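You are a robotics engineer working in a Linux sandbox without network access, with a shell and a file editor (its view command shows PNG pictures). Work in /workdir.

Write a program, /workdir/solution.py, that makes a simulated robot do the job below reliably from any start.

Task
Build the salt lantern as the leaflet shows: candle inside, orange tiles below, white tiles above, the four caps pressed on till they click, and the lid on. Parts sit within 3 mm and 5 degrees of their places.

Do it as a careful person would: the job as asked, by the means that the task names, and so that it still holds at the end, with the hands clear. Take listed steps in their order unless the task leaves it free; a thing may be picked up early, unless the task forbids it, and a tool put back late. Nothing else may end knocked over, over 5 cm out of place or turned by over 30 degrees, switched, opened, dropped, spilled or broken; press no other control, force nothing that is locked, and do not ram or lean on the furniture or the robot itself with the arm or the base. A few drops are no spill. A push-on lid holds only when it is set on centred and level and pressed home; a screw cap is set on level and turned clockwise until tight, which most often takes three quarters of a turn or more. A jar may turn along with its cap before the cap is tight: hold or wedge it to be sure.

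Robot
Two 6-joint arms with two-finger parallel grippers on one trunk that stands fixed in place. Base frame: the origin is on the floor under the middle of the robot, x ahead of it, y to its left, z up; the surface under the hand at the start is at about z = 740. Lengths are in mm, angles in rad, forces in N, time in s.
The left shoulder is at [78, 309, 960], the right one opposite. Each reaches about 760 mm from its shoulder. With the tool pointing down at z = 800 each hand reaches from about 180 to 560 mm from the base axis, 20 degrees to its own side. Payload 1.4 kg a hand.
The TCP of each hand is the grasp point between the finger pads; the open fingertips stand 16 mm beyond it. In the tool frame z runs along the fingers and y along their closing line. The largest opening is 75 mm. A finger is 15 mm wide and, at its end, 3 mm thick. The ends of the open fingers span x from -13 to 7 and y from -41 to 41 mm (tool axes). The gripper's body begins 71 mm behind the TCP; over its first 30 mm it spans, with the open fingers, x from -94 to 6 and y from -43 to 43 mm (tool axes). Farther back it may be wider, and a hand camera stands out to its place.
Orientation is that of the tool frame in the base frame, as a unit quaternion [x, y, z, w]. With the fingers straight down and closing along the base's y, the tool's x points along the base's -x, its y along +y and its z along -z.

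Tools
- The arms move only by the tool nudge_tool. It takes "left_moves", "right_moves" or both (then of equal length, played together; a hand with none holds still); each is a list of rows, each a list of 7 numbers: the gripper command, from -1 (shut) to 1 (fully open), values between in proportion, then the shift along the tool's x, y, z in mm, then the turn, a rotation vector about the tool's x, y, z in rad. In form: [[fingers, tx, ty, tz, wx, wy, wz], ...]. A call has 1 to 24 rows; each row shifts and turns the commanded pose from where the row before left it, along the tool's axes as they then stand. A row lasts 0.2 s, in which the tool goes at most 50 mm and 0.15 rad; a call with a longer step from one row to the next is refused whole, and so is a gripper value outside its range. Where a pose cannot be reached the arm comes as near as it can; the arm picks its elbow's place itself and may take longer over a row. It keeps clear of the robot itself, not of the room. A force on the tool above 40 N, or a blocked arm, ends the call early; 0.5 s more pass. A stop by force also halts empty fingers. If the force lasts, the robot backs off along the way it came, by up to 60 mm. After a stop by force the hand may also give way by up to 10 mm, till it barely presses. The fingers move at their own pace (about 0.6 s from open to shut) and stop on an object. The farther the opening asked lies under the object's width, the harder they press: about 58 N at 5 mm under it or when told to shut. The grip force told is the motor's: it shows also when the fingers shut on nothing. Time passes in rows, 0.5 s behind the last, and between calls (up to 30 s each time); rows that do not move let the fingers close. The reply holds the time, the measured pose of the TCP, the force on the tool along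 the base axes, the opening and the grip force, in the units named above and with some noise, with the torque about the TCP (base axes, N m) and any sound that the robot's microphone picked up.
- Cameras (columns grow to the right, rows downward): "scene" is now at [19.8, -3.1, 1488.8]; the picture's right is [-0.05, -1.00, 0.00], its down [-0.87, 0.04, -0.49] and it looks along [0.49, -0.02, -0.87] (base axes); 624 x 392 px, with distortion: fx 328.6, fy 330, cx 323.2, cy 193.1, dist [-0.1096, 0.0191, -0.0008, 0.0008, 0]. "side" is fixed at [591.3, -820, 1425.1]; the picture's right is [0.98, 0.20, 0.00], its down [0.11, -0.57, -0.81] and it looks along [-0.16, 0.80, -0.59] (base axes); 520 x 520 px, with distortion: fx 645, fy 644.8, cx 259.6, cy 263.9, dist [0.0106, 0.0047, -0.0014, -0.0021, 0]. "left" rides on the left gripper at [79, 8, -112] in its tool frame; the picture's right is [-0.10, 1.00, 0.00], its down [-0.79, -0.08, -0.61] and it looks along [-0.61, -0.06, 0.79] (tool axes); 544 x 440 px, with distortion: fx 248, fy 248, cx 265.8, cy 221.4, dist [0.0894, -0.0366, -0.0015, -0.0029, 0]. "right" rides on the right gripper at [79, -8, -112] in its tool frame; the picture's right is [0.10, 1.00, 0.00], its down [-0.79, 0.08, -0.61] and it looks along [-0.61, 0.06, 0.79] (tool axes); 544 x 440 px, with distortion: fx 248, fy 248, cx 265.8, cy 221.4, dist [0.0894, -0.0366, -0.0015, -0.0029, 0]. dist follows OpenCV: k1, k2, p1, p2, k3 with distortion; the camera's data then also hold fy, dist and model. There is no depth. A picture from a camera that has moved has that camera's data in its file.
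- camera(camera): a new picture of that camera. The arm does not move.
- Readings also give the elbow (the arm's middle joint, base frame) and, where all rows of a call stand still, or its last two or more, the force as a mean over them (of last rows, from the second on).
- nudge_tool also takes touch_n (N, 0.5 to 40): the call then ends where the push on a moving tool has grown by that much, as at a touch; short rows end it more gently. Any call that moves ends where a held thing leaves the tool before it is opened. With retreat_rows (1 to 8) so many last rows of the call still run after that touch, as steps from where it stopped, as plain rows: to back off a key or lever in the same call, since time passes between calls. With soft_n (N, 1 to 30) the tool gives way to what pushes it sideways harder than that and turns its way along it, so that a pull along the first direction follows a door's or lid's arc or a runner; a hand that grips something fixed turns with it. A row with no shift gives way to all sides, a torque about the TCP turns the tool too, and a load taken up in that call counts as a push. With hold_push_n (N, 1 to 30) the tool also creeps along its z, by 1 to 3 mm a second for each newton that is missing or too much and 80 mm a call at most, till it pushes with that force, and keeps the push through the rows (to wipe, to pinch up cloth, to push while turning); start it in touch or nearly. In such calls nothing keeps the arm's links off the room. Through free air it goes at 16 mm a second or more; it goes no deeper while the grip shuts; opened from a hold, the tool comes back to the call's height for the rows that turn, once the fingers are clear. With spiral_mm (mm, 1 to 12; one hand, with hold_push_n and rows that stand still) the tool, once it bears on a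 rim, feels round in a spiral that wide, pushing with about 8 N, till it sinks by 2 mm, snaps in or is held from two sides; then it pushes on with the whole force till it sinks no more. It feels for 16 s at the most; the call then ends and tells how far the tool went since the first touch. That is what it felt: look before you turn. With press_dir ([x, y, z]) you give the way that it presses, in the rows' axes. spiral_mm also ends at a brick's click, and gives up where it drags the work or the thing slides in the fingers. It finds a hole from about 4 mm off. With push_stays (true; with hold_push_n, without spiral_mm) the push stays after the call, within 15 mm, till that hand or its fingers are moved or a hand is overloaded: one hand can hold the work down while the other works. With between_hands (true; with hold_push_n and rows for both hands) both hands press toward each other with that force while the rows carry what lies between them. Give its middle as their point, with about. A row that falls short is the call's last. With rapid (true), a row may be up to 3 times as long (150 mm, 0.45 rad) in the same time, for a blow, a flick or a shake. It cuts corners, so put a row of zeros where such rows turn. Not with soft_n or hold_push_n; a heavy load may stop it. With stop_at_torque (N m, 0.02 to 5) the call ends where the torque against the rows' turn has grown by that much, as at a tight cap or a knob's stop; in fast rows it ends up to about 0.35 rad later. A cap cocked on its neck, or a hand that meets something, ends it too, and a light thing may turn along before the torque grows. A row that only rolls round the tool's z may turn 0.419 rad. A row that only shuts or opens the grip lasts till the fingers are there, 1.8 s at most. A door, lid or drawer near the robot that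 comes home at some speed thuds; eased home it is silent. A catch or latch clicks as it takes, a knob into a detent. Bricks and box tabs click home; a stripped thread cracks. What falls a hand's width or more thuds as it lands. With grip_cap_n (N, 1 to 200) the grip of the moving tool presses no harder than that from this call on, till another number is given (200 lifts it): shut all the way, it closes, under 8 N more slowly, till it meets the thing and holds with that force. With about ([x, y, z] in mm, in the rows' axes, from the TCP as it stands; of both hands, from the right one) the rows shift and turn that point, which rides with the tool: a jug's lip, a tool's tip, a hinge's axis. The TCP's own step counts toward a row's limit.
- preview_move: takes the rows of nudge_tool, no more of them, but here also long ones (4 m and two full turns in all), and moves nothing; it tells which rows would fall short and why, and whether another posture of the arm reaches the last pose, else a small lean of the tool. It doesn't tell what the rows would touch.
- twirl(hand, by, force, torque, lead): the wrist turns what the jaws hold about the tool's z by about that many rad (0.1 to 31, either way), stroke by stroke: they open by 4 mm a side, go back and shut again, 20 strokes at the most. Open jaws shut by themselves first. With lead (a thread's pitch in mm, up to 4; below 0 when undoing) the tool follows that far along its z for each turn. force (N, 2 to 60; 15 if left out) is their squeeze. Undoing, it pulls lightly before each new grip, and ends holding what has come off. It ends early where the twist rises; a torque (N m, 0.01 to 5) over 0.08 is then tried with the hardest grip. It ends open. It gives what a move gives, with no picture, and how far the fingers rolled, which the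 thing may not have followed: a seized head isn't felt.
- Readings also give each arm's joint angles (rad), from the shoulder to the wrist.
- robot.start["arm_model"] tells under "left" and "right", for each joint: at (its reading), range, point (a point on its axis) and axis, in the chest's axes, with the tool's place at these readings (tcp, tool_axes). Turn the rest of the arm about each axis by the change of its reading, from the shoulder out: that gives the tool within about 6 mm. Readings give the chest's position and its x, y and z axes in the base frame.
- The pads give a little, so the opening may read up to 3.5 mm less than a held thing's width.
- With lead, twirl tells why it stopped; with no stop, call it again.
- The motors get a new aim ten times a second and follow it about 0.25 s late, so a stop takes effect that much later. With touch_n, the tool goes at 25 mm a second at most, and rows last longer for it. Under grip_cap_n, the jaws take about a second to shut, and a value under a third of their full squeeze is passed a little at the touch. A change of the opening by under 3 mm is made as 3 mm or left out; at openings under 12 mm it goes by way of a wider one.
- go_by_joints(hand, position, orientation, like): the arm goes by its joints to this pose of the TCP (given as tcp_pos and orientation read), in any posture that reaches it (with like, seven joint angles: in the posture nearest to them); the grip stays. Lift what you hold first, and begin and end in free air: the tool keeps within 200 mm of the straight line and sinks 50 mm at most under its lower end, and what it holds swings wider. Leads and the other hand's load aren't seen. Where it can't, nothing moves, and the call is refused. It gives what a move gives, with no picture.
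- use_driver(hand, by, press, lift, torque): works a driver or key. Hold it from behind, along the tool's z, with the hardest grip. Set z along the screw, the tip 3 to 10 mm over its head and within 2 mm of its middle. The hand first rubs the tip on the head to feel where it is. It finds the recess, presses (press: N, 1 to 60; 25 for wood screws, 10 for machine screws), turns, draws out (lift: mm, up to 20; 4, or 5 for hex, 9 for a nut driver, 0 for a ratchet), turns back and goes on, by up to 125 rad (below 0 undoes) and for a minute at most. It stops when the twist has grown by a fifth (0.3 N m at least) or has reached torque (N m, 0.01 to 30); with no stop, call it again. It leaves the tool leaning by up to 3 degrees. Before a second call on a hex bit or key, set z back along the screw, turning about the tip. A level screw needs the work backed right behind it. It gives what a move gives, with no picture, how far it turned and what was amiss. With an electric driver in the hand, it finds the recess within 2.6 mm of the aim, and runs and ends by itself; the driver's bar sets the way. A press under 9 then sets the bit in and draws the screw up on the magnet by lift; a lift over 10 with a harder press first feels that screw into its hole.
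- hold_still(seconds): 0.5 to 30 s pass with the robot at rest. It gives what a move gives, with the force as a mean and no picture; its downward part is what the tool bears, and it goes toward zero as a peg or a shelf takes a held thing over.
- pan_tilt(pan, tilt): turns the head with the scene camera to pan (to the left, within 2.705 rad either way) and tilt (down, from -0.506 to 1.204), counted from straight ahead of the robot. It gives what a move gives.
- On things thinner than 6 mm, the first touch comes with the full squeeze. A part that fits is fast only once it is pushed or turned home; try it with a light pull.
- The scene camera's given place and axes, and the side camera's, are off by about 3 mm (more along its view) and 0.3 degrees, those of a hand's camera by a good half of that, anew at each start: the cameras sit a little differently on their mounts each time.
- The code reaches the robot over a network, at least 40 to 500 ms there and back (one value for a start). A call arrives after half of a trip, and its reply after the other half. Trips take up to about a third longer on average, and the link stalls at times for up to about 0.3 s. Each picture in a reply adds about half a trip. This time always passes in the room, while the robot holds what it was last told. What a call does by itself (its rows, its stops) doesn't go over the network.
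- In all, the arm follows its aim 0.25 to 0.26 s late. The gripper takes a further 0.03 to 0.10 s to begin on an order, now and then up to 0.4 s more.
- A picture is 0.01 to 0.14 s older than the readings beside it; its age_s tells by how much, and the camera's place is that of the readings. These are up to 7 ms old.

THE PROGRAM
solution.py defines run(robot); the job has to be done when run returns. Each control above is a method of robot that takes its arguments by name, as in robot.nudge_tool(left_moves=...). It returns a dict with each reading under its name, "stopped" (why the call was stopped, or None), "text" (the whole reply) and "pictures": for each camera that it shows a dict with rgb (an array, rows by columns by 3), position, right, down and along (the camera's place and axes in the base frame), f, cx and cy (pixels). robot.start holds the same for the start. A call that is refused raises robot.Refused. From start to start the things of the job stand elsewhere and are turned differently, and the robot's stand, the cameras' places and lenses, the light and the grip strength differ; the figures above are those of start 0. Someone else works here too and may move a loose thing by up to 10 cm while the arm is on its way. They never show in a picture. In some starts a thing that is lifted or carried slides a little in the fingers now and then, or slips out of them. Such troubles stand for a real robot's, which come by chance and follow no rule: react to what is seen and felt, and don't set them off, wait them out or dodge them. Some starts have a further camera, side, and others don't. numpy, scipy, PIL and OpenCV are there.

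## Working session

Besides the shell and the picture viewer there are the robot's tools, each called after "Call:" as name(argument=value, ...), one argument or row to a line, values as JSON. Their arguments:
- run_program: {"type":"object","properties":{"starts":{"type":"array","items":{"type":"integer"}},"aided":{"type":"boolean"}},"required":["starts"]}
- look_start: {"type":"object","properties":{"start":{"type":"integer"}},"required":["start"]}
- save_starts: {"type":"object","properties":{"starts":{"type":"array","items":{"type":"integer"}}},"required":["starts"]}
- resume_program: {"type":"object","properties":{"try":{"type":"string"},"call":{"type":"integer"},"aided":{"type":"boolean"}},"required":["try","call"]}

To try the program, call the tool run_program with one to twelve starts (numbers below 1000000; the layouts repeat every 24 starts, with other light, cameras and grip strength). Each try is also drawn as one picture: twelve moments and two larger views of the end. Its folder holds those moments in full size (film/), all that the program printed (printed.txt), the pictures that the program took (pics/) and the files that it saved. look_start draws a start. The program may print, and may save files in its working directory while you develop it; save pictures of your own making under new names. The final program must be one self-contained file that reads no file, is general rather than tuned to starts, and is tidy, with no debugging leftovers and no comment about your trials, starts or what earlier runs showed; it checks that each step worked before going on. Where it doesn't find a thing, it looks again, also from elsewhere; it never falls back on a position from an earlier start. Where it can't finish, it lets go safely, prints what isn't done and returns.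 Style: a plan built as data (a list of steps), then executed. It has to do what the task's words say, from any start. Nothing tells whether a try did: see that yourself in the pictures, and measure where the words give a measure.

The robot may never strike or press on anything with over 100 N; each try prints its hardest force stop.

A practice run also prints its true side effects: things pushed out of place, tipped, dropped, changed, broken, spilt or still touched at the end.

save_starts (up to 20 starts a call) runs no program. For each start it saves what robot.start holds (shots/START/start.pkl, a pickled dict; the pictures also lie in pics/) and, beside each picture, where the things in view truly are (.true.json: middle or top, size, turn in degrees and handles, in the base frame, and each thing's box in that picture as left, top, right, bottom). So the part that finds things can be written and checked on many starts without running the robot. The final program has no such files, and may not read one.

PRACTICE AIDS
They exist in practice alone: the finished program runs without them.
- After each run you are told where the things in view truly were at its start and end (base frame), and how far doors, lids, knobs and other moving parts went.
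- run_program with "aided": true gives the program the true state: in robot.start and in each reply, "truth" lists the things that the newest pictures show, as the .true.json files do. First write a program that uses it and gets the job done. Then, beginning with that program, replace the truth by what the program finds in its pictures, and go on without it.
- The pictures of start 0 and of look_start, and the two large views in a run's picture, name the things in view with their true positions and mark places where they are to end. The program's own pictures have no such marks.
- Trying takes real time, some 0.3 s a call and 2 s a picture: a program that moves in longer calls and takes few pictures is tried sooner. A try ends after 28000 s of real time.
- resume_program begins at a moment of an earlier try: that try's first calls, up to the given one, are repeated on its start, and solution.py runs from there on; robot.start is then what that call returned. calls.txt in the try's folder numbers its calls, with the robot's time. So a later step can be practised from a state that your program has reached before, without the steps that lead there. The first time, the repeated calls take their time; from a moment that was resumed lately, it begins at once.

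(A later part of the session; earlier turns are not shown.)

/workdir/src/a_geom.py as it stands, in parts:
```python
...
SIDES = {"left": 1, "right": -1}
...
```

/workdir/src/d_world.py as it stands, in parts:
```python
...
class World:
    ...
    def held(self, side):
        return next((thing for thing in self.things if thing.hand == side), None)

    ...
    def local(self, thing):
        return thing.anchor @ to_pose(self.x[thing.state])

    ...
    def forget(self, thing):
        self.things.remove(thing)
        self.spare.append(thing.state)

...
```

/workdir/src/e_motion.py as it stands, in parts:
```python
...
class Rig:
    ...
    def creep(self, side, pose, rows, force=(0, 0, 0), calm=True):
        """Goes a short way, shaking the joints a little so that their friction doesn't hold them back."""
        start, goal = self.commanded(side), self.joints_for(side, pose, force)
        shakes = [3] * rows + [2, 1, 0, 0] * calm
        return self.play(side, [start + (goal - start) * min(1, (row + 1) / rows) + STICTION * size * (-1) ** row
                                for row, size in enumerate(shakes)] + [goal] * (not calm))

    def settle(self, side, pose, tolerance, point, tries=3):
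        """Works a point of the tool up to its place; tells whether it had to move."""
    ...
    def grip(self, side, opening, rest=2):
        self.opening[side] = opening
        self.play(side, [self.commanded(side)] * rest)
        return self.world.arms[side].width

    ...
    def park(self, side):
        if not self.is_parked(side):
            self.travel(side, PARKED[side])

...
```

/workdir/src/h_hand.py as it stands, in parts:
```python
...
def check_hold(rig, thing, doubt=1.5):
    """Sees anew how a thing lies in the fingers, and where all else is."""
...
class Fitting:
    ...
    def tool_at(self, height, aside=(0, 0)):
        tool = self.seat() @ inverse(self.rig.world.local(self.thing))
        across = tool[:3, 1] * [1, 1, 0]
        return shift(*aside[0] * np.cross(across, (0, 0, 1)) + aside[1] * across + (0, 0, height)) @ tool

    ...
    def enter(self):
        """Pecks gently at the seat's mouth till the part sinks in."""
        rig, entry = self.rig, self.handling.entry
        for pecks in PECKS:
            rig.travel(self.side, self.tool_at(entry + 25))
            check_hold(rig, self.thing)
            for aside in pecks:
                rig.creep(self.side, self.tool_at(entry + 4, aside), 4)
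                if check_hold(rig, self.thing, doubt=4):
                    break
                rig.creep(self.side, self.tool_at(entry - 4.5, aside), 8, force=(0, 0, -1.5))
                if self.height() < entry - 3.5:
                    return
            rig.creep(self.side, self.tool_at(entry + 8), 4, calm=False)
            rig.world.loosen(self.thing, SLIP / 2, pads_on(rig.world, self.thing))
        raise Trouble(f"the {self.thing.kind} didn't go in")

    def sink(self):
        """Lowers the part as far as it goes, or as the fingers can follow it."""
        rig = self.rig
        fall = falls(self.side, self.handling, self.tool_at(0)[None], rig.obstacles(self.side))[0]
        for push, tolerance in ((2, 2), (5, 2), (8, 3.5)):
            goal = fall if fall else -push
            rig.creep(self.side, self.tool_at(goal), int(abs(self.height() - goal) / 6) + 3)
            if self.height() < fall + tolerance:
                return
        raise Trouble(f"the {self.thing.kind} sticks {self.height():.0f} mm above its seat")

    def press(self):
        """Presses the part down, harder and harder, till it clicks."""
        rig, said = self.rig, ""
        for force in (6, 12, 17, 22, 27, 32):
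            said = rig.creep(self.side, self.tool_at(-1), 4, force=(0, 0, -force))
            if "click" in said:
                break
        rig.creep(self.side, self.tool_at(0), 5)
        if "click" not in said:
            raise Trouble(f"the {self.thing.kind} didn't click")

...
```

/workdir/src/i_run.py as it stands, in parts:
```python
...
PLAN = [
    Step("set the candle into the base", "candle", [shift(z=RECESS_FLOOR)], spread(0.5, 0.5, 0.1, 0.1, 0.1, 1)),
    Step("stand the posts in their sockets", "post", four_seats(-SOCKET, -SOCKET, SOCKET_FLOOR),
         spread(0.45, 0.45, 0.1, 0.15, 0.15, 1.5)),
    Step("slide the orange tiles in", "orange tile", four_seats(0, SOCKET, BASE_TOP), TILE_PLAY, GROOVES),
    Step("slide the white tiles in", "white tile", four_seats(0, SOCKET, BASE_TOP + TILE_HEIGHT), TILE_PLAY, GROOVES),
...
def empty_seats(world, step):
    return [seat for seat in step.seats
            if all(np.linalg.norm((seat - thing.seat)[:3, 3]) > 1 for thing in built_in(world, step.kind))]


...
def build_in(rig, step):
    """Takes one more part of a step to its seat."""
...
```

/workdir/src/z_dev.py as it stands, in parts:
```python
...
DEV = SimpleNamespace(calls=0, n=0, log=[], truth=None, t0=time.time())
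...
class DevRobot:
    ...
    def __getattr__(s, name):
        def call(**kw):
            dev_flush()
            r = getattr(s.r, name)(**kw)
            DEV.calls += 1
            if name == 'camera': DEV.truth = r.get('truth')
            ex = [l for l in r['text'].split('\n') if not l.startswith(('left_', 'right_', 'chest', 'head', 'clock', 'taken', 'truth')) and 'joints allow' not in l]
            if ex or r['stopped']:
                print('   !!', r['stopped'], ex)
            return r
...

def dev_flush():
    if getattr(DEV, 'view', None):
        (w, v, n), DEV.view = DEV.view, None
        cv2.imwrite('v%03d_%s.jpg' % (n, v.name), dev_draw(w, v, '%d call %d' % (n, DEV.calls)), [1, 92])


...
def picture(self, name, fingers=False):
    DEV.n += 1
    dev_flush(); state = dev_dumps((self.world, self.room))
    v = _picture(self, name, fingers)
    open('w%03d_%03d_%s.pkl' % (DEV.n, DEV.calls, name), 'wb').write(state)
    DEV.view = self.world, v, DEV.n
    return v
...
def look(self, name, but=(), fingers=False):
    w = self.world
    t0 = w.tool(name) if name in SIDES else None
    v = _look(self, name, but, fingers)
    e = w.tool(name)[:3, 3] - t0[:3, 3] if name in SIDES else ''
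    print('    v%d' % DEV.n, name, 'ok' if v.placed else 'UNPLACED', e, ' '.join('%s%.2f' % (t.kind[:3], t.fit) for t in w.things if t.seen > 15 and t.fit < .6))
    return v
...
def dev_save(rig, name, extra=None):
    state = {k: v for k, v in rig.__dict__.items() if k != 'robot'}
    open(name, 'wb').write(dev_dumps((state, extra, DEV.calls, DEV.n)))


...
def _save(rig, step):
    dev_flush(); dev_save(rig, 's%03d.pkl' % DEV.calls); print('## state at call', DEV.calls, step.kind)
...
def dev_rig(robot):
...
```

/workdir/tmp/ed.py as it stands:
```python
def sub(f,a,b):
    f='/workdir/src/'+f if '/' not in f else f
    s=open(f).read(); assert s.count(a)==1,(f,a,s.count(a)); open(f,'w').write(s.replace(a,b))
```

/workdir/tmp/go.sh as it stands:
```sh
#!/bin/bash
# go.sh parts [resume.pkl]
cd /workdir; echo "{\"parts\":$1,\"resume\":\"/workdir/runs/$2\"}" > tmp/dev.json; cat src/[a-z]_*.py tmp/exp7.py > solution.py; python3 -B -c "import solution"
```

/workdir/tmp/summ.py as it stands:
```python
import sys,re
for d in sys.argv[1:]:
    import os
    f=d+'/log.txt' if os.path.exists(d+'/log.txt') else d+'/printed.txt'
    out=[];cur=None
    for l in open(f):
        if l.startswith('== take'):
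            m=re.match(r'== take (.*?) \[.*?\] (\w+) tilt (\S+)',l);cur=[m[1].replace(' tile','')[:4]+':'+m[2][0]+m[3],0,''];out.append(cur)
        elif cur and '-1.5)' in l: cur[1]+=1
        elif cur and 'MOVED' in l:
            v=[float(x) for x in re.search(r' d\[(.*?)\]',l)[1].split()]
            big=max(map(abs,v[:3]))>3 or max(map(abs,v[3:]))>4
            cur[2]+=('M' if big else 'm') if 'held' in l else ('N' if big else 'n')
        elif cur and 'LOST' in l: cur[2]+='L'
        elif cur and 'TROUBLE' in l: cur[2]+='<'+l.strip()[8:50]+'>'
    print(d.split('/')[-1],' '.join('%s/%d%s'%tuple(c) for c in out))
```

```bash
cd /workdir/tmp && python3 - <<'E'
from ed import sub
sub('h_hand.py','''        rig, said = self.rig, ""
        for force in (6, 12, 17, 22, 27, 32):
            said = rig.creep(self.side, self.tool_at(-1), 4, force=(0, 0, -force))
            if "click" in said:
                break
        rig.creep(self.side, self.tool_at(0), 5)
        if "click" not in said:
            raise Trouble''','''        rig = self.rig
        for force in (6, 11, 15, 19, 23, 27, 32):
            said = rig.creep(self.side, self.tool_at(-1), 4, force=(0, 0, -force))
            clicked = "snap" in said or "click" in said
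            if clicked:
                break
        rig.creep(self.side, self.tool_at(0), 5)
        if not clicked:
            raise Trouble''')
sub('h_hand.py','''                rig.creep(self.side, self.tool_at(entry + 4, aside), 4)
                if check_hold(rig, self.thing, doubt=4):
                    break
''','''                rig.creep(self.side, self.tool_at(entry + 4, aside), 4)
                if check_hold(rig, self.thing, doubt=4):
                    break
                rig.settle(self.side, self.tool_at(entry + 4, aside), 1.2, rig.world.local(self.thing)[:3, 3])
''')
sub('z_dev.py','''            if name == 'camera': DEV.truth = r.get('truth')
''','''            if name == 'camera':
                DEV.truth = r.get('truth'); dev_truth()
''')
sub('z_dev.py','''def dev_flush():''','''DEV.known = []
def dev_truth():
    ts = DEV.truth['things'] if isinstance(DEV.truth, dict) else DEV.truth or []
    json.dump(ts, open('t%03d.json' % DEV.n, 'w'))


import json
LOG = open('log.txt', 'w') if os.path.basename(os.path.dirname(os.getcwd())) == 'runs' else sys.stdout
_print = print
def print(*a, **k):
    _print(*a, file=LOG, flush=True)
    if str(a[0]).startswith(('TROUBLE', 'Not done', 'Done')): _print(*a)


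def dev_flush():''')
E
cat > exp7.py <<'E'
def run(robot):
    try:
        rig=dev_rig(robot);n=0;w=rig.world
        for step in PLAN:
            for _ in range(len(empty_seats(w,step))):
                if n>=DEV.cfg['parts']: break
                n+=1
                try: build_in(rig,step)
                except Trouble as e:
                    print('TROUBLE',step.kind,'call',DEV.calls,str(e)[:70])
                    dev_save(rig,'x%03d.pkl'%DEV.calls)
                    for h in SIDES:
                        t=w.held(h)
                        if t:
                            if w.arms[h].width>3: raise
                            w.forget(t);rig.grip(h,40);rig.look(h)
                    for h in SIDES: rig.park(h)
                    rig.picture('scene')
        _save(rig,step)
        for h in SIDES: rig.park(h)
        rig.picture('scene')
    except Exception: print(traceback.format_exc());print('TROUBLE end')
    dev_flush()
E
cd .. && tmp/go.sh 30
```

```text
(no output)
```

Call:
run_program(
  starts=[2,3,5,6,7,8,9,11],
  aided=true,
)

```text
start 2: the program ran to its end; ended at 896 s after 516 calls; force stops 0; side effects: none; picture: runs/015_start2/film.png
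truly, at the start (base frame, mm): battery candle middle [433.0, 367.0, 771.0], turned -57.0 degrees; grooved post middle [602.0, 165.0, 822.0], turned -24.0 degrees; grooved post middle [573.0, 101.0, 822.0], turned -24.0 degrees; grooved post middle [637.0, 72.0, 822.0], turned 156.0 degrees; grooved post middle [666.0, 136.0, 822.0], turned 156.0 degrees; orange salt tile middle [446.0, -250.0, 777.0], turned -8.0 degrees; orange salt tile middle [559.0, -307.0, 777.0], turned -8.0 degrees; orange salt tile middle [435.0, -329.0, 777.0], turned -8.0 degrees; orange salt tile middle [548.0, -386.0, 777.0], turned -8.0 degrees; white salt tile middle [565.0, -267.0, 777.0], turned -8.0 degrees; white salt tile middle [440.0, -289.0, 777.0], turned -8.0 degrees; white salt tile middle [553.0, -346.0, 777.0], turned -8.0 degrees; white salt tile middle [429.0, -369.0, 777.0], turned -8.0 degrees; walnut top frame middle [324.0, -17.0, 759.0], turned -112.0 degrees; brass lantern lid middle [448.0, 214.0, 755.0], turned -53.0 degrees; brass cap middle [461.0, -480.0, 748.0], turned -25.0 degrees
truly, at the end (base frame, mm): battery candle middle [530.0, -97.0, 791.0], turned -118.0 degrees; grooved post middle [483.0, -144.0, 824.0], turned 0.0 degrees; grooved post middle [483.0, -50.0, 824.0], turned -90.0 degrees; grooved post middle [577.0, -144.0, 824.0], turned 90.0 degrees; grooved post middle [577.0, -50.0, 824.0], turned -180.0 degrees; orange salt tile middle [483.0, -98.0, 793.0], turned 90.0 degrees; orange salt tile middle [559.0, -307.0, 777.0], turned -8.0 degrees; orange salt tile middle [530.0, -50.0, 793.0], turned 0.0 degrees; orange salt tile middle [530.0, -144.0, 793.0], turned 0.0 degrees; white salt tile middle [530.0, -144.0, 845.0], turned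 0.0 degrees; white salt tile middle [578.0, -97.0, 794.0], turned 90.0 degrees; white salt tile middle [483.0, -97.0, 845.0], turned 90.0 degrees; white salt tile middle [530.0, -51.0, 845.0], turned 0.0 degrees; walnut top frame middle [531.0, -96.0, 878.0], turned -90.0 degrees; brass lantern lid middle [532.0, -95.0, 892.0], turned -90.0 degrees; brass cap middle [481.0, -146.0, 892.0], turned 18.0 degrees
TROUBLE orange tile call 228 no orange tile is within reach

start 3: the program ran to its end; ended at 881 s after 522 calls; force stops 0; side effects: none; picture: runs/015_start3/film.png
truly, at the start (base frame, mm): battery candle middle [476.0, 287.0, 771.0], turned 9.0 degrees; grooved post middle [499.0, 185.0, 822.0], turned 4.0 degrees; grooved post middle [505.0, 116.0, 822.0], turned 4.0 degrees; grooved post middle [575.0, 121.0, 822.0], turned -176.0 degrees; grooved post middle [569.0, 191.0, 822.0], turned -176.0 degrees; orange salt tile middle [340.0, -203.0, 777.0], turned -1.0 degrees; orange salt tile middle [459.0, -246.0, 777.0], turned -1.0 degrees; orange salt tile middle [338.0, -283.0, 777.0], turned -1.0 degrees; orange salt tile middle [457.0, -326.0, 777.0], turned -1.0 degrees; white salt tile middle [460.0, -206.0, 777.0], turned -1.0 degrees; white salt tile middle [339.0, -243.0, 777.0], turned -1.0 degrees; white salt tile middle [458.0, -286.0, 777.0], turned -1.0 degrees; white salt tile middle [337.0, -323.0, 777.0], turned -1.0 degrees; walnut top frame middle [348.0, 196.0, 759.0], turned -92.0 degrees; brass lantern lid middle [257.0, 315.0, 755.0], turned -178.0 degrees; brass cap middle [687.0, -329.0, 748.0], turned 110.0 degrees
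truly, at the end (base frame, mm): battery candle middle [431.0, -47.0, 792.0], turned 11.0 degrees; grooved post middle [383.0, 0.0, 824.0], turned -90.0 degrees; grooved post middle [383.0, -94.0, 824.0], turned 0.0 degrees; grooved post middle [477.0, 0.0, 824.0], turned 180.0 degrees; grooved post middle [477.0, -94.0, 824.0], turned 90.0 degrees; orange salt tile middle [430.0, -95.0, 793.0], turned 0.0 degrees; orange salt tile middle [477.0, -47.0, 793.0], turned 90.0 degrees; orange salt tile middle [383.0, -48.0, 793.0], turned 90.0 degrees; orange salt tile middle [430.0, 0.0, 793.0], turned 0.0 degrees; white salt tile middle [477.0, -48.0, 845.0], turned 90.0 degrees; white salt tile middle [383.0, -48.0, 845.0], turned 90.0 degrees; white salt tile middle [429.0, -94.0, 845.0], turned -1.0 degrees; white salt tile middle [430.0, 0.0, 845.0], turned 0.0 degrees; walnut top frame middle [431.0, -48.0, 878.0], turned 0.0 degrees; brass lantern lid middle [431.0, -49.0, 892.0], turned -179.0 degrees; brass cap middle [687.0, -329.0, 748.0], turned 110.0 degrees
TROUBLE cap call 488 no cap is within reach

start 5: the program ran to its end; ended at 224 s after 113 calls; force stops 0; side effects: lantern candle is still touched; picture: runs/015_start5/film.png
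truly, at the start (base frame, mm): battery candle middle [381.0, 405.0, 771.0], turned -115.0 degrees; grooved post middle [455.0, 157.0, 822.0], turned 7.0 degrees; grooved post middle [463.0, 87.0, 822.0], turned 7.0 degrees; grooved post middle [533.0, 96.0, 822.0], turned -173.0 degrees; grooved post middle [524.0, 165.0, 822.0], turned -173.0 degrees; orange salt tile middle [347.0, -188.0, 777.0], turned -1.0 degrees; orange salt tile middle [466.0, -230.0, 777.0], turned -1.0 degrees; orange salt tile middle [345.0, -268.0, 777.0], turned -1.0 degrees; orange salt tile middle [464.0, -310.0, 777.0], turned -1.0 degrees; white salt tile middle [467.0, -190.0, 777.0], turned -1.0 degrees; white salt tile middle [346.0, -228.0, 777.0], turned -1.0 degrees; white salt tile middle [465.0, -270.0, 777.0], turned -1.0 degrees; white salt tile middle [344.0, -308.0, 777.0], turned -1.0 degrees; walnut top frame middle [319.0, 138.0, 759.0], turned -101.0 degrees; brass lantern lid middle [471.0, 359.0, 755.0], turned -148.0 degrees; brass cap middle [288.0, -120.0, 748.0], turned -52.0 degrees
truly, at the end (base frame, mm): battery candle middle [430.0, -46.0, 807.0], turned -117.0 degrees; grooved post middle [455.0, 157.0, 822.0], turned 7.0 degrees; grooved post middle [463.0, 87.0, 822.0], turned 7.0 degrees; grooved post middle [533.0, 96.0, 822.0], turned -173.0 degrees; grooved post middle [524.0, 165.0, 822.0], turned -173.0 degrees; orange salt tile middle [347.0, -188.0, 777.0], turned -1.0 degrees; orange salt tile middle [466.0, -230.0, 777.0], turned -1.0 degrees; orange salt tile middle [345.0, -268.0, 777.0], turned -1.0 degrees; orange salt tile middle [464.0, -310.0, 777.0], turned -1.0 degrees; white salt tile middle [467.0, -190.0, 777.0], turned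 -1.0 degrees; white salt tile middle [346.0, -228.0, 777.0], turned -1.0 degrees; white salt tile middle [465.0, -270.0, 777.0], turned -1.0 degrees; white salt tile middle [344.0, -308.0, 777.0], turned -1.0 degrees; walnut top frame middle [319.0, 138.0, 759.0], turned -101.0 degrees; brass lantern lid middle [471.0, 359.0, 755.0], turned -148.0 degrees; brass cap middle [288.0, -120.0, 748.0], turned -52.0 degrees
TROUBLE candle call 113 the candle didn't go in
TROUBLE end

start 6: the program ran to its end; ended at 603 s after 334 calls; force stops 0; side effects: lantern white is still touched; picture: runs/015_start6/film.png
truly, at the start (base frame, mm): battery candle middle [645.0, 108.0, 771.0], turned 2.0 degrees; grooved post middle [503.0, 91.0, 822.0], turned -3.0 degrees; grooved post middle [499.0, 21.0, 822.0], turned -3.0 degrees; grooved post middle [569.0, 17.0, 822.0], turned 177.0 degrees; grooved post middle [573.0, 87.0, 822.0], turned 177.0 degrees; orange salt tile middle [387.0, -344.0, 777.0], turned 4.0 degrees; orange salt tile middle [509.0, -376.0, 777.0], turned 4.0 degrees; orange salt tile middle [392.0, -424.0, 777.0], turned 4.0 degrees; orange salt tile middle [515.0, -455.0, 777.0], turned 4.0 degrees; white salt tile middle [507.0, -336.0, 777.0], turned 4.0 degrees; white salt tile middle [390.0, -384.0, 777.0], turned 4.0 degrees; white salt tile middle [512.0, -415.0, 777.0], turned 4.0 degrees; white salt tile middle [395.0, -464.0, 777.0], turned 4.0 degrees; walnut top frame middle [275.0, -57.0, 759.0], turned -88.0 degrees; brass lantern lid middle [467.0, 202.0, 755.0], turned 14.0 degrees; brass cap middle [368.0, -230.0, 748.0], turned -76.0 degrees
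truly, at the end (base frame, mm): battery candle middle [480.0, -147.0, 793.0], turned 74.0 degrees; grooved post middle [527.0, -194.0, 824.0], turned 90.0 degrees; grooved post middle [433.0, -194.0, 825.0], turned 0.0 degrees; grooved post middle [434.0, -100.0, 825.0], turned -90.0 degrees; grooved post middle [527.0, -100.0, 824.0], turned -180.0 degrees; orange salt tile middle [481.0, -195.0, 793.0], turned 0.0 degrees; orange salt tile middle [433.0, -148.0, 794.0], turned 90.0 degrees; orange salt tile middle [480.0, -100.0, 793.0], turned 0.0 degrees; orange salt tile middle [516.0, -455.0, 784.0], turned 4.0 degrees; white salt tile middle [506.0, -336.0, 777.0], turned 4.0 degrees; white salt tile middle [434.0, -148.0, 846.0], turned 90.0 degrees; white salt tile middle [512.0, -415.0, 777.0], turned 4.0 degrees; white salt tile middle [481.0, -101.0, 845.0], turned 0.0 degrees; walnut top frame middle [275.0, -57.0, 759.0], turned -88.0 degrees; brass lantern lid middle [467.0, 202.0, 755.0], turned 14.0 degrees; brass cap middle [368.0, -230.0, 748.0], turned -76.0 degrees
TROUBLE orange tile call 261 the right arm fell short: stopped in row 4 (right hand): the held thin
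TROUBLE white tile call 334 the white tile sticks 4 mm above its seat
TROUBLE end

start 7: the program ran to its end; ended at 976 s after 554 calls; force stops 0; side effects: none; picture: runs/015_start7/film.png
truly, at the start (base frame, mm): battery candle middle [593.0, 48.0, 771.0], turned 30.0 degrees; grooved post middle [545.0, 205.0, 822.0], turned 0.0 degrees; grooved post middle [544.0, 135.0, 822.0], turned 0.0 degrees; grooved post middle [614.0, 135.0, 822.0], turned 180.0 degrees; grooved post middle [615.0, 205.0, 822.0], turned 180.0 degrees; orange salt tile middle [362.0, -198.0, 777.0], turned -10.0 degrees; orange salt tile middle [473.0, -257.0, 777.0], turned -10.0 degrees; orange salt tile middle [348.0, -277.0, 777.0], turned -10.0 degrees; orange salt tile middle [460.0, -336.0, 777.0], turned -10.0 degrees; white salt tile middle [480.0, -218.0, 777.0], turned -10.0 degrees; white salt tile middle [355.0, -237.0, 777.0], turned -10.0 degrees; white salt tile middle [467.0, -297.0, 777.0], turned -10.0 degrees; white salt tile middle [342.0, -316.0, 777.0], turned -10.0 degrees; walnut top frame middle [337.0, 138.0, 759.0], turned -54.0 degrees; brass lantern lid middle [414.0, 326.0, 755.0], turned -7.0 degrees; brass cap middle [300.0, -18.0, 748.0], turned 56.0 degrees
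truly, at the end (base frame, mm): battery candle middle [480.0, -47.0, 792.0], turned 30.0 degrees; grooved post middle [433.0, 0.0, 824.0], turned -90.0 degrees; grooved post middle [433.0, -94.0, 824.0], turned 0.0 degrees; grooved post middle [527.0, -94.0, 824.0], turned 90.0 degrees; grooved post middle [527.0, 0.0, 824.0], turned 180.0 degrees; orange salt tile middle [527.0, -47.0, 793.0], turned 90.0 degrees; orange salt tile middle [432.0, -47.0, 793.0], turned 90.0 degrees; orange salt tile middle [480.0, -94.0, 793.0], turned 0.0 degrees; orange salt tile middle [480.0, -1.0, 793.0], turned 0.0 degrees; white salt tile middle [527.0, -48.0, 845.0], turned 90.0 degrees; white salt tile middle [433.0, -47.0, 845.0], turned 90.0 degrees; white salt tile middle [479.0, -94.0, 845.0], turned 0.0 degrees; white salt tile middle [479.0, -1.0, 845.0], turned 0.0 degrees; walnut top frame middle [480.0, -48.0, 878.0], turned -180.0 degrees; brass lantern lid middle [414.0, 326.0, 755.0], turned -7.0 degrees; brass cap middle [431.0, 2.0, 892.0], turned 84.0 degrees
TROUBLE lid call 551 the lid isn't where it was

start 8: the program ran to its end; ended at 686 s after 368 calls; force stops 0; side effects: lantern white is still touched; picture: runs/015_start8/film.png
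truly, at the start (base frame, mm): battery candle middle [483.0, 289.0, 771.0], turned 17.0 degrees; grooved post middle [490.0, 140.0, 822.0], turned 11.0 degrees; grooved post middle [503.0, 71.0, 822.0], turned 11.0 degrees; grooved post middle [572.0, 84.0, 822.0], turned -169.0 degrees; grooved post middle [559.0, 153.0, 822.0], turned -169.0 degrees; orange salt tile middle [269.0, -246.0, 777.0], turned 6.0 degrees; orange salt tile middle [393.0, -273.0, 777.0], turned 6.0 degrees; orange salt tile middle [278.0, -326.0, 777.0], turned 6.0 degrees; orange salt tile middle [402.0, -353.0, 777.0], turned 6.0 degrees; white salt tile middle [388.0, -233.0, 777.0], turned 6.0 degrees; white salt tile middle [273.0, -286.0, 777.0], turned 6.0 degrees; white salt tile middle [397.0, -313.0, 777.0], turned 6.0 degrees; white salt tile middle [282.0, -366.0, 777.0], turned 6.0 degrees; walnut top frame middle [247.0, 97.0, 759.0], turned -111.0 degrees; brass lantern lid middle [264.0, 278.0, 755.0], turned 55.0 degrees; brass cap middle [317.0, -162.0, 748.0], turned 8.0 degrees
truly, at the end (base frame, mm): battery candle middle [430.0, -97.0, 793.0], turned 15.0 degrees; grooved post middle [383.0, -144.0, 825.0], turned 1.0 degrees; grooved post middle [479.0, -144.0, 825.0], turned 90.0 degrees; grooved post middle [477.0, -50.0, 824.0], turned -180.0 degrees; grooved post middle [383.0, -51.0, 824.0], turned -90.0 degrees; orange salt tile middle [382.0, -97.0, 794.0], turned 90.0 degrees; orange salt tile middle [478.0, -97.0, 794.0], turned 91.0 degrees; orange salt tile middle [429.0, -143.0, 794.0], turned 0.0 degrees; orange salt tile middle [429.0, -50.0, 793.0], turned 0.0 degrees; white salt tile middle [388.0, -233.0, 777.0], turned 6.0 degrees; white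 salt tile middle [273.0, -286.0, 777.0], turned 6.0 degrees; white salt tile middle [397.0, -313.0, 777.0], turned 6.0 degrees; white salt tile middle [433.0, -143.0, 846.0], turned 0.0 degrees; walnut top frame middle [247.0, 97.0, 759.0], turned -111.0 degrees; brass lantern lid middle [264.0, 278.0, 755.0], turned 55.0 degrees; brass cap middle [317.0, -162.0, 748.0], turned 8.0 degrees
TROUBLE white tile call 368 the white tile sticks 9 mm above its seat
TROUBLE end

start 9: the program ran to its end; ended at 700 s after 401 calls; force stops 0; side effects: lantern white is still touched; picture: runs/015_start9/film.png
truly, at the start (base frame, mm): battery candle middle [456.0, 386.0, 771.0], turned 111.0 degrees; grooved post middle [502.0, 221.0, 822.0], turned 6.0 degrees; grooved post middle [510.0, 152.0, 822.0], turned 6.0 degrees; grooved post middle [579.0, 160.0, 822.0], turned -174.0 degrees; grooved post middle [572.0, 229.0, 822.0], turned -174.0 degrees; orange salt tile middle [433.0, -193.0, 777.0], turned -4.0 degrees; orange salt tile middle [550.0, -241.0, 777.0], turned -4.0 degrees; orange salt tile middle [427.0, -273.0, 777.0], turned -4.0 degrees; orange salt tile middle [544.0, -321.0, 777.0], turned -4.0 degrees; white salt tile middle [552.0, -201.0, 777.0], turned -4.0 degrees; white salt tile middle [430.0, -233.0, 777.0], turned -4.0 degrees; white salt tile middle [547.0, -281.0, 777.0], turned -4.0 degrees; white salt tile middle [424.0, -313.0, 777.0], turned -4.0 degrees; walnut top frame middle [281.0, 95.0, 759.0], turned -95.0 degrees; brass lantern lid middle [398.0, 263.0, 755.0], turned -142.0 degrees; brass cap middle [517.0, -398.0, 748.0], turned -9.0 degrees
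truly, at the end (base frame, mm): battery candle middle [479.0, 3.0, 793.0], turned 108.0 degrees; grooved post middle [433.0, 50.0, 824.0], turned -89.0 degrees; grooved post middle [433.0, -44.0, 824.0], turned 0.0 degrees; grooved post middle [527.0, 50.0, 824.0], turned 178.0 degrees; grooved post middle [528.0, -44.0, 825.0], turned 90.0 degrees; orange salt tile middle [528.0, 3.0, 794.0], turned -89.0 degrees; orange salt tile middle [480.0, -44.0, 794.0], turned 0.0 degrees; orange salt tile middle [480.0, 50.0, 793.0], turned 0.0 degrees; orange salt tile middle [433.0, 3.0, 793.0], turned 90.0 degrees; white salt tile middle [482.0, -43.0, 846.0], turned 0.0 degrees; white salt tile middle [528.0, 3.0, 846.0], turned 91.0 degrees; white salt tile middle [433.0, 3.0, 845.0], turned 90.0 degrees; white salt tile middle [480.0, 50.0, 845.0], turned 0.0 degrees; walnut top frame middle [281.0, 95.0, 759.0], turned -95.0 degrees; brass lantern lid middle [398.0, 263.0, 755.0], turned -142.0 degrees; brass cap middle [517.0, -398.0, 748.0], turned -9.0 degrees
TROUBLE white tile call 401 the white tile sticks 4 mm above its seat
TROUBLE end

start 11: the program ran to its end; ended at 963 s after 524 calls; force stops 0; side effects: none; picture: runs/015_start11/film.png
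truly, at the start (base frame, mm): battery candle middle [542.0, 237.0, 771.0], turned -70.0 degrees; grooved post middle [503.0, 92.0, 822.0], turned -2.0 degrees; grooved post middle [500.0, 22.0, 822.0], turned -2.0 degrees; grooved post middle [570.0, 19.0, 822.0], turned 178.0 degrees; grooved post middle [572.0, 89.0, 822.0], turned 178.0 degrees; orange salt tile middle [346.0, -323.0, 777.0], turned 3.0 degrees; orange salt tile middle [468.0, -357.0, 777.0], turned 3.0 degrees; orange salt tile middle [350.0, -403.0, 777.0], turned 3.0 degrees; orange salt tile middle [472.0, -436.0, 777.0], turned 3.0 degrees; white salt tile middle [465.0, -317.0, 777.0], turned 3.0 degrees; white salt tile middle [348.0, -363.0, 777.0], turned 3.0 degrees; white salt tile middle [470.0, -397.0, 777.0], turned 3.0 degrees; white salt tile middle [352.0, -443.0, 777.0], turned 3.0 degrees; walnut top frame middle [267.0, -44.0, 759.0], turned -100.0 degrees; brass lantern lid middle [329.0, 126.0, 755.0], turned 131.0 degrees; brass cap middle [240.0, -159.0, 748.0], turned -68.0 degrees
truly, at the end (base frame, mm): battery candle middle [430.0, -146.0, 792.0], turned -148.0 degrees; grooved post middle [383.0, -194.0, 824.0], turned 0.0 degrees; grooved post middle [477.0, -195.0, 824.0], turned 90.0 degrees; grooved post middle [383.0, -100.0, 824.0], turned -90.0 degrees; grooved post middle [477.0, -100.0, 824.0], turned 180.0 degrees; orange salt tile middle [383.0, -147.0, 793.0], turned 90.0 degrees; orange salt tile middle [476.0, -148.0, 793.0], turned 90.0 degrees; orange salt tile middle [429.0, -100.0, 793.0], turned 0.0 degrees; orange salt tile middle [430.0, -194.0, 793.0], turned 0.0 degrees; white salt tile middle [477.0, -148.0, 845.0], turned 90.0 degrees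; white salt tile middle [383.0, -147.0, 845.0], turned 90.0 degrees; white salt tile middle [429.0, -195.0, 845.0], turned 0.0 degrees; white salt tile middle [429.0, -100.0, 845.0], turned 0.0 degrees; walnut top frame middle [431.0, -147.0, 878.0], turned 180.0 degrees; brass lantern lid middle [432.0, -146.0, 891.0], turned 90.0 degrees; brass cap middle [381.0, -98.0, 892.0], turned -25.0 degrees
TROUBLE cap call 493 the cap isn't where it was
```

```bash
cd /workdir && python3 tmp/summ.py runs/015_*; grep -H "held) MOVED\|LOST\|!!" runs/015_*/log.txt | grep -v snap | cut -c10-200
```

```text
015_start11 cand:l30/1m post:r30/1 post:r40/1 post:l40/1 post:l40/3nnm oran:r15/2 oran:r25/1 oran:r25/1 oran:r25/2 whit:r30/1 whit:r30/1 whit:r30/4 whit:r30/1 fram:r25/1 cap:l30/1m cap:r30/1 cap:r45/1 cap:r10/0L<cap call 493 the cap isn't where it was> lid:r30/1n
015_start2 cand:l40/1mm post:l35/1 post:r65/2nn post:l50/1nm post:l50/1 oran:r30/1 oran:r25/1nM oran:r25/1<orange tile call 228 no orange tile is wit> whit:r30/1 whit:r60/3m whit:r30/1 whit:r30/1M fram:r30/1 cap:r30/1 cap:r35/1 cap:r30/1 cap:r30/1 lid:r40/1n
015_start3 cand:l30/3 post:l30/1 post:l30/2 post:l30/1n post:l40/1 oran:r25/1 oran:r25/1 oran:r25/1 oran:r30/1 whit:r30/1 whit:r30/1M whit:r30/2 whit:r30/1n fram:l25/1 cap:r30/1 cap:r40/1 cap:r25/1m<cap call 488 no cap is within reach> lid:l30/1m
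015_start5 cand:l30/16<candle call 113 the candle didn't go in><end>
015_start6 cand:l55/3NMMm post:r30/4m post:r45/1 post:l45/1 post:r40/1 oran:r15/2 oran:r25/2n oran:r25/0<orange tile call 261 the right arm fell sh> oran:r15/1 whit:r30/1 whit:r30/1<white tile call 334 the white tile sticks ><end>
015_start7 cand:l30/2 post:l35/1n post:l30/1MM post:l55/1 post:l35/1 oran:r25/1 oran:r45/1 oran:r30/1 oran:r25/1 whit:r30/1 whit:r30/1 whit:r30/1 whit:r45/4m fram:r25/1 cap:r45/1 cap:l30/1 cap:r10/1m cap:r35/1 lid:l30/0L<lid call 551 the lid isn't where it was>
015_start8 cand:l30/7 post:r40/1 post:l40/1m post:l35/1 post:l35/9 oran:r10/1 oran:r5/2 oran:r25/1 oran:r30/2 whit:r15/1Mm<white tile call 368 the white tile sticks ><end>
015_start9 cand:l30/1nm post:l30/1n post:l30/2 post:l30/1 post:l45/4 oran:r35/1 oran:l50/2 oran:r30/1 oran:r25/1 whit:r40/1M whit:r55/1n whit:r30/1 whit:r30/1<white tile call 401 the white tile sticks ><end>
start11/log.txt:      candle(held) MOVED fit 0.89/54 (6.3:0.8 s1.9) d[-1.4 0.3 0.7 0.4 3.5 -0.1] TRUE [-0.2 -1.3 -1.5] tilt 2/4.3 was 5.2:1.8
start11/log.txt:      post(held) MOVED fit 0.90/311 (10.6:1.7 s1.9) d[-0.3 -0.8 0.0 -0.6 0.3 0.6] TRUE [2.3 5.7 -0.1] tilt 0/0.9 was 8.4:2.2
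start11/log.txt:      cap(held) MOVED fit 1.00/20 (2.7:0.0 s2.5) d[0.0 1.3 0.2 1.4 -0.1 -0.1] TRUE [11.7 2.8 -0.2] tilt 1/1.4 was 1.8:0.9
start11/log.txt:      cap LOST fit 0.08/52 (0.5:5.4 s1.9) d[-0.0 0.0 0.0 -0.0 0.0 0.0]  was 0.5:5.4
start2/log.txt:      candle(held) MOVED fit 0.98/61 (7.4:0.2 s1.2) d[1.0 -0.0 1.1 -0.0 -2.5 0.0] TRUE [-0.5 -0.8 -1.1] tilt 0/2.2 was 4.7:2.7
start2/log.txt:      candle(held) MOVED fit 0.95/60 (7.2:0.3 s2.5) d[-2.0 0.5 0.6 0.6 3.2 -0.0] TRUE [0.3 -0.4 -1.3] tilt 4/4.3 was 5.7:2.0
start2/log.txt:      post(held) MOVED fit 0.90/145 (6.0:0.7 s1.5) d[0.6 0.7 0.2 0.6 -1.4 0.3] TRUE [2.2 0.9 1.0] tilt 0/1.6 was 3.9:1.0
start2/log.txt:      orange tile(held) MOVED fit 1.00/97 (4.7:0.0 s1.8) d[0.3 0.4 -8.4 0.6 -2.1 -0.1] TRUE [6.5 4.0 -1.0] tilt 1/1.4 was 2.0:1.7
start2/log.txt:      white tile(held) MOVED fit 0.91/67 (3.8:0.3 s0.8) d[0.4 0.0 0.6 0.1 0.3 0.0] TRUE [4.5 1.6 2.6] tilt 1/0.9 was 3.0:1.1
start2/log.txt:      white tile(held) MOVED fit 0.97/86 (4.3:0.1 s1.4) d[1.1 -0.2 -4.0 -0.2 -1.0 -0.3] TRUE [6.9 6.9 0.4] tilt 1/0.6 was 3.0:1.0
start3/log.txt:      white tile(held) MOVED fit 0.86/84 (3.8:0.4 s2.1) d[0.5 -0.5 -3.6 -0.4 -0.2 -0.1] TRUE [-2.3 3.8 0.2] tilt 1/0.9 was 2.2:1.7
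start3/log.txt:      cap(held) MOVED fit 1.00/21 (2.7:0.0 s2.5) d[-0.0 0.9 0.3 1.3 -0.2 -0.4]  was 1.4:1.2
start3/log.txt:      lid(held) MOVED fit 0.68/130 (6.3:3.1 s2.8) d[0.4 -0.6 0.6 -3.8 -1.3 0.7] TRUE [-2.0 2.8 -1.2] tilt 4/3.8 was 2.6:6.6
start6/log.txt:      candle(held) MOVED fit 0.83/53 (5.4:1.1 s2.0) d[1.3 -3.2 0.6 -0.5 -1.1 -0.6] TRUE [0.4 -9.5 -1.1] tilt 0/1.1 was 3.4:3.2
start6/log.txt:      candle(held) MOVED fit 0.89/81 (7.2:0.9 s2.0) d[-0.0 2.0 -15.4 3.3 0.5 -0.0] TRUE [-0.7 -10.3 -1.9] tilt 2/2.4 was 2.3:4.2
start6/log.txt:      candle(held) MOVED fit 0.89/82 (7.5:0.7 s1.7) d[0.2 -2.1 0.0 0.1 0.3 -0.0] TRUE [0.1 -5.0 0.1] tilt 0/0.3 was 5.0:3.3
start6/log.txt:      post(held) MOVED fit 0.98/120 (6.9:0.3 s2.3) d[-0.1 -0.4 -2.2 -0.2 0.6 0.0] TRUE [4.0 -3.0 0.2] tilt 0/0.5 was 5.1:2.0
start6/log.txt:   !! stopped in row 4 (right hand): the held thing left the tool; the commanded pose is now the measured one ['stopped in row 4 (right hand): the held thing left the tool; the
start7/log.txt:      post(held) MOVED fit 0.85/134 (5.9:1.6 s1.6) d[-4.2 -0.9 -20.1 -0.5 2.8 -0.0] TRUE [-6.0 -1.2 0.8] tilt 1/3.1 was 3.1:3.9
start7/log.txt:      post(held) MOVED fit 0.97/128 (7.1:0.3 s1.2) d[4.3 -0.4 0.2 -0.2 -2.2 -0.2] TRUE [-7.3 -0.0 1.3] tilt 2/2.3 was 5.8:1.6
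start7/log.txt:      white tile(held) MOVED fit 0.95/98 (3.6:0.3 s1.0) d[1.9 -0.0 0.1 -0.0 -0.6 -0.0] TRUE [-0.7 6.6 0.1] tilt 0/0.6 was 2.4:0.8
start7/log.txt:      cap(held) MOVED fit 0.96/28 (3.6:0.1 s1.2) d[-0.0 1.4 0.7 1.8 -0.2 -0.5]  was 1.9:1.4
start7/log.txt:      lid LOST fit 0.44/143 (7.1:4.6 s2.2) d[-0.0 0.0 0.0 -0.0 0.0 0.0] TRUE [-7.6 6.2 0.3] tilt 0/0.1 was 7.1:4.6
start8/log.txt:      post(held) MOVED fit 0.81/143 (7.3:0.8 s0.8) d[-0.2 0.3 0.9 0.3 0.1 0.3] TRUE [-12.3 0.9 -0.2] tilt 0/0.4 was 6.1:2.0
start8/log.txt:      white tile(held) MOVED fit 0.93/56 (4.1:0.3 s3.3) d[-4.5 0.2 3.0 0.8 1.8 0.4] TRUE [-6.9 1.6 -2.1] tilt 1/1.9 was 3.1:1.3
start8/log.txt:      white tile(held) MOVED fit 0.78/97 (4.8:1.2 s1.7) d[-0.8 -0.2 2.9 -0.2 -0.7 0.2] TRUE [-7.3 1.5 -8.4] tilt 1/1.0 was 4.0:2.0
start9/log.txt:      candle(held) MOVED fit 0.95/55 (6.8:0.4 s2.3) d[0.7 -0.3 -0.1 -0.3 3.0 0.1] TRUE [0.7 -1.3 -0.9] tilt 0/2.8 was 5.1:2.0
start9/log.txt:      white tile(held) MOVED fit 0.94/101 (4.6:0.3 s2.4) d[3.4 0.4 -3.3 0.3 -3.9 0.0] TRUE [-0.8 -11.7 0.5] tilt 3/4.1 was 3.4:1.1
```

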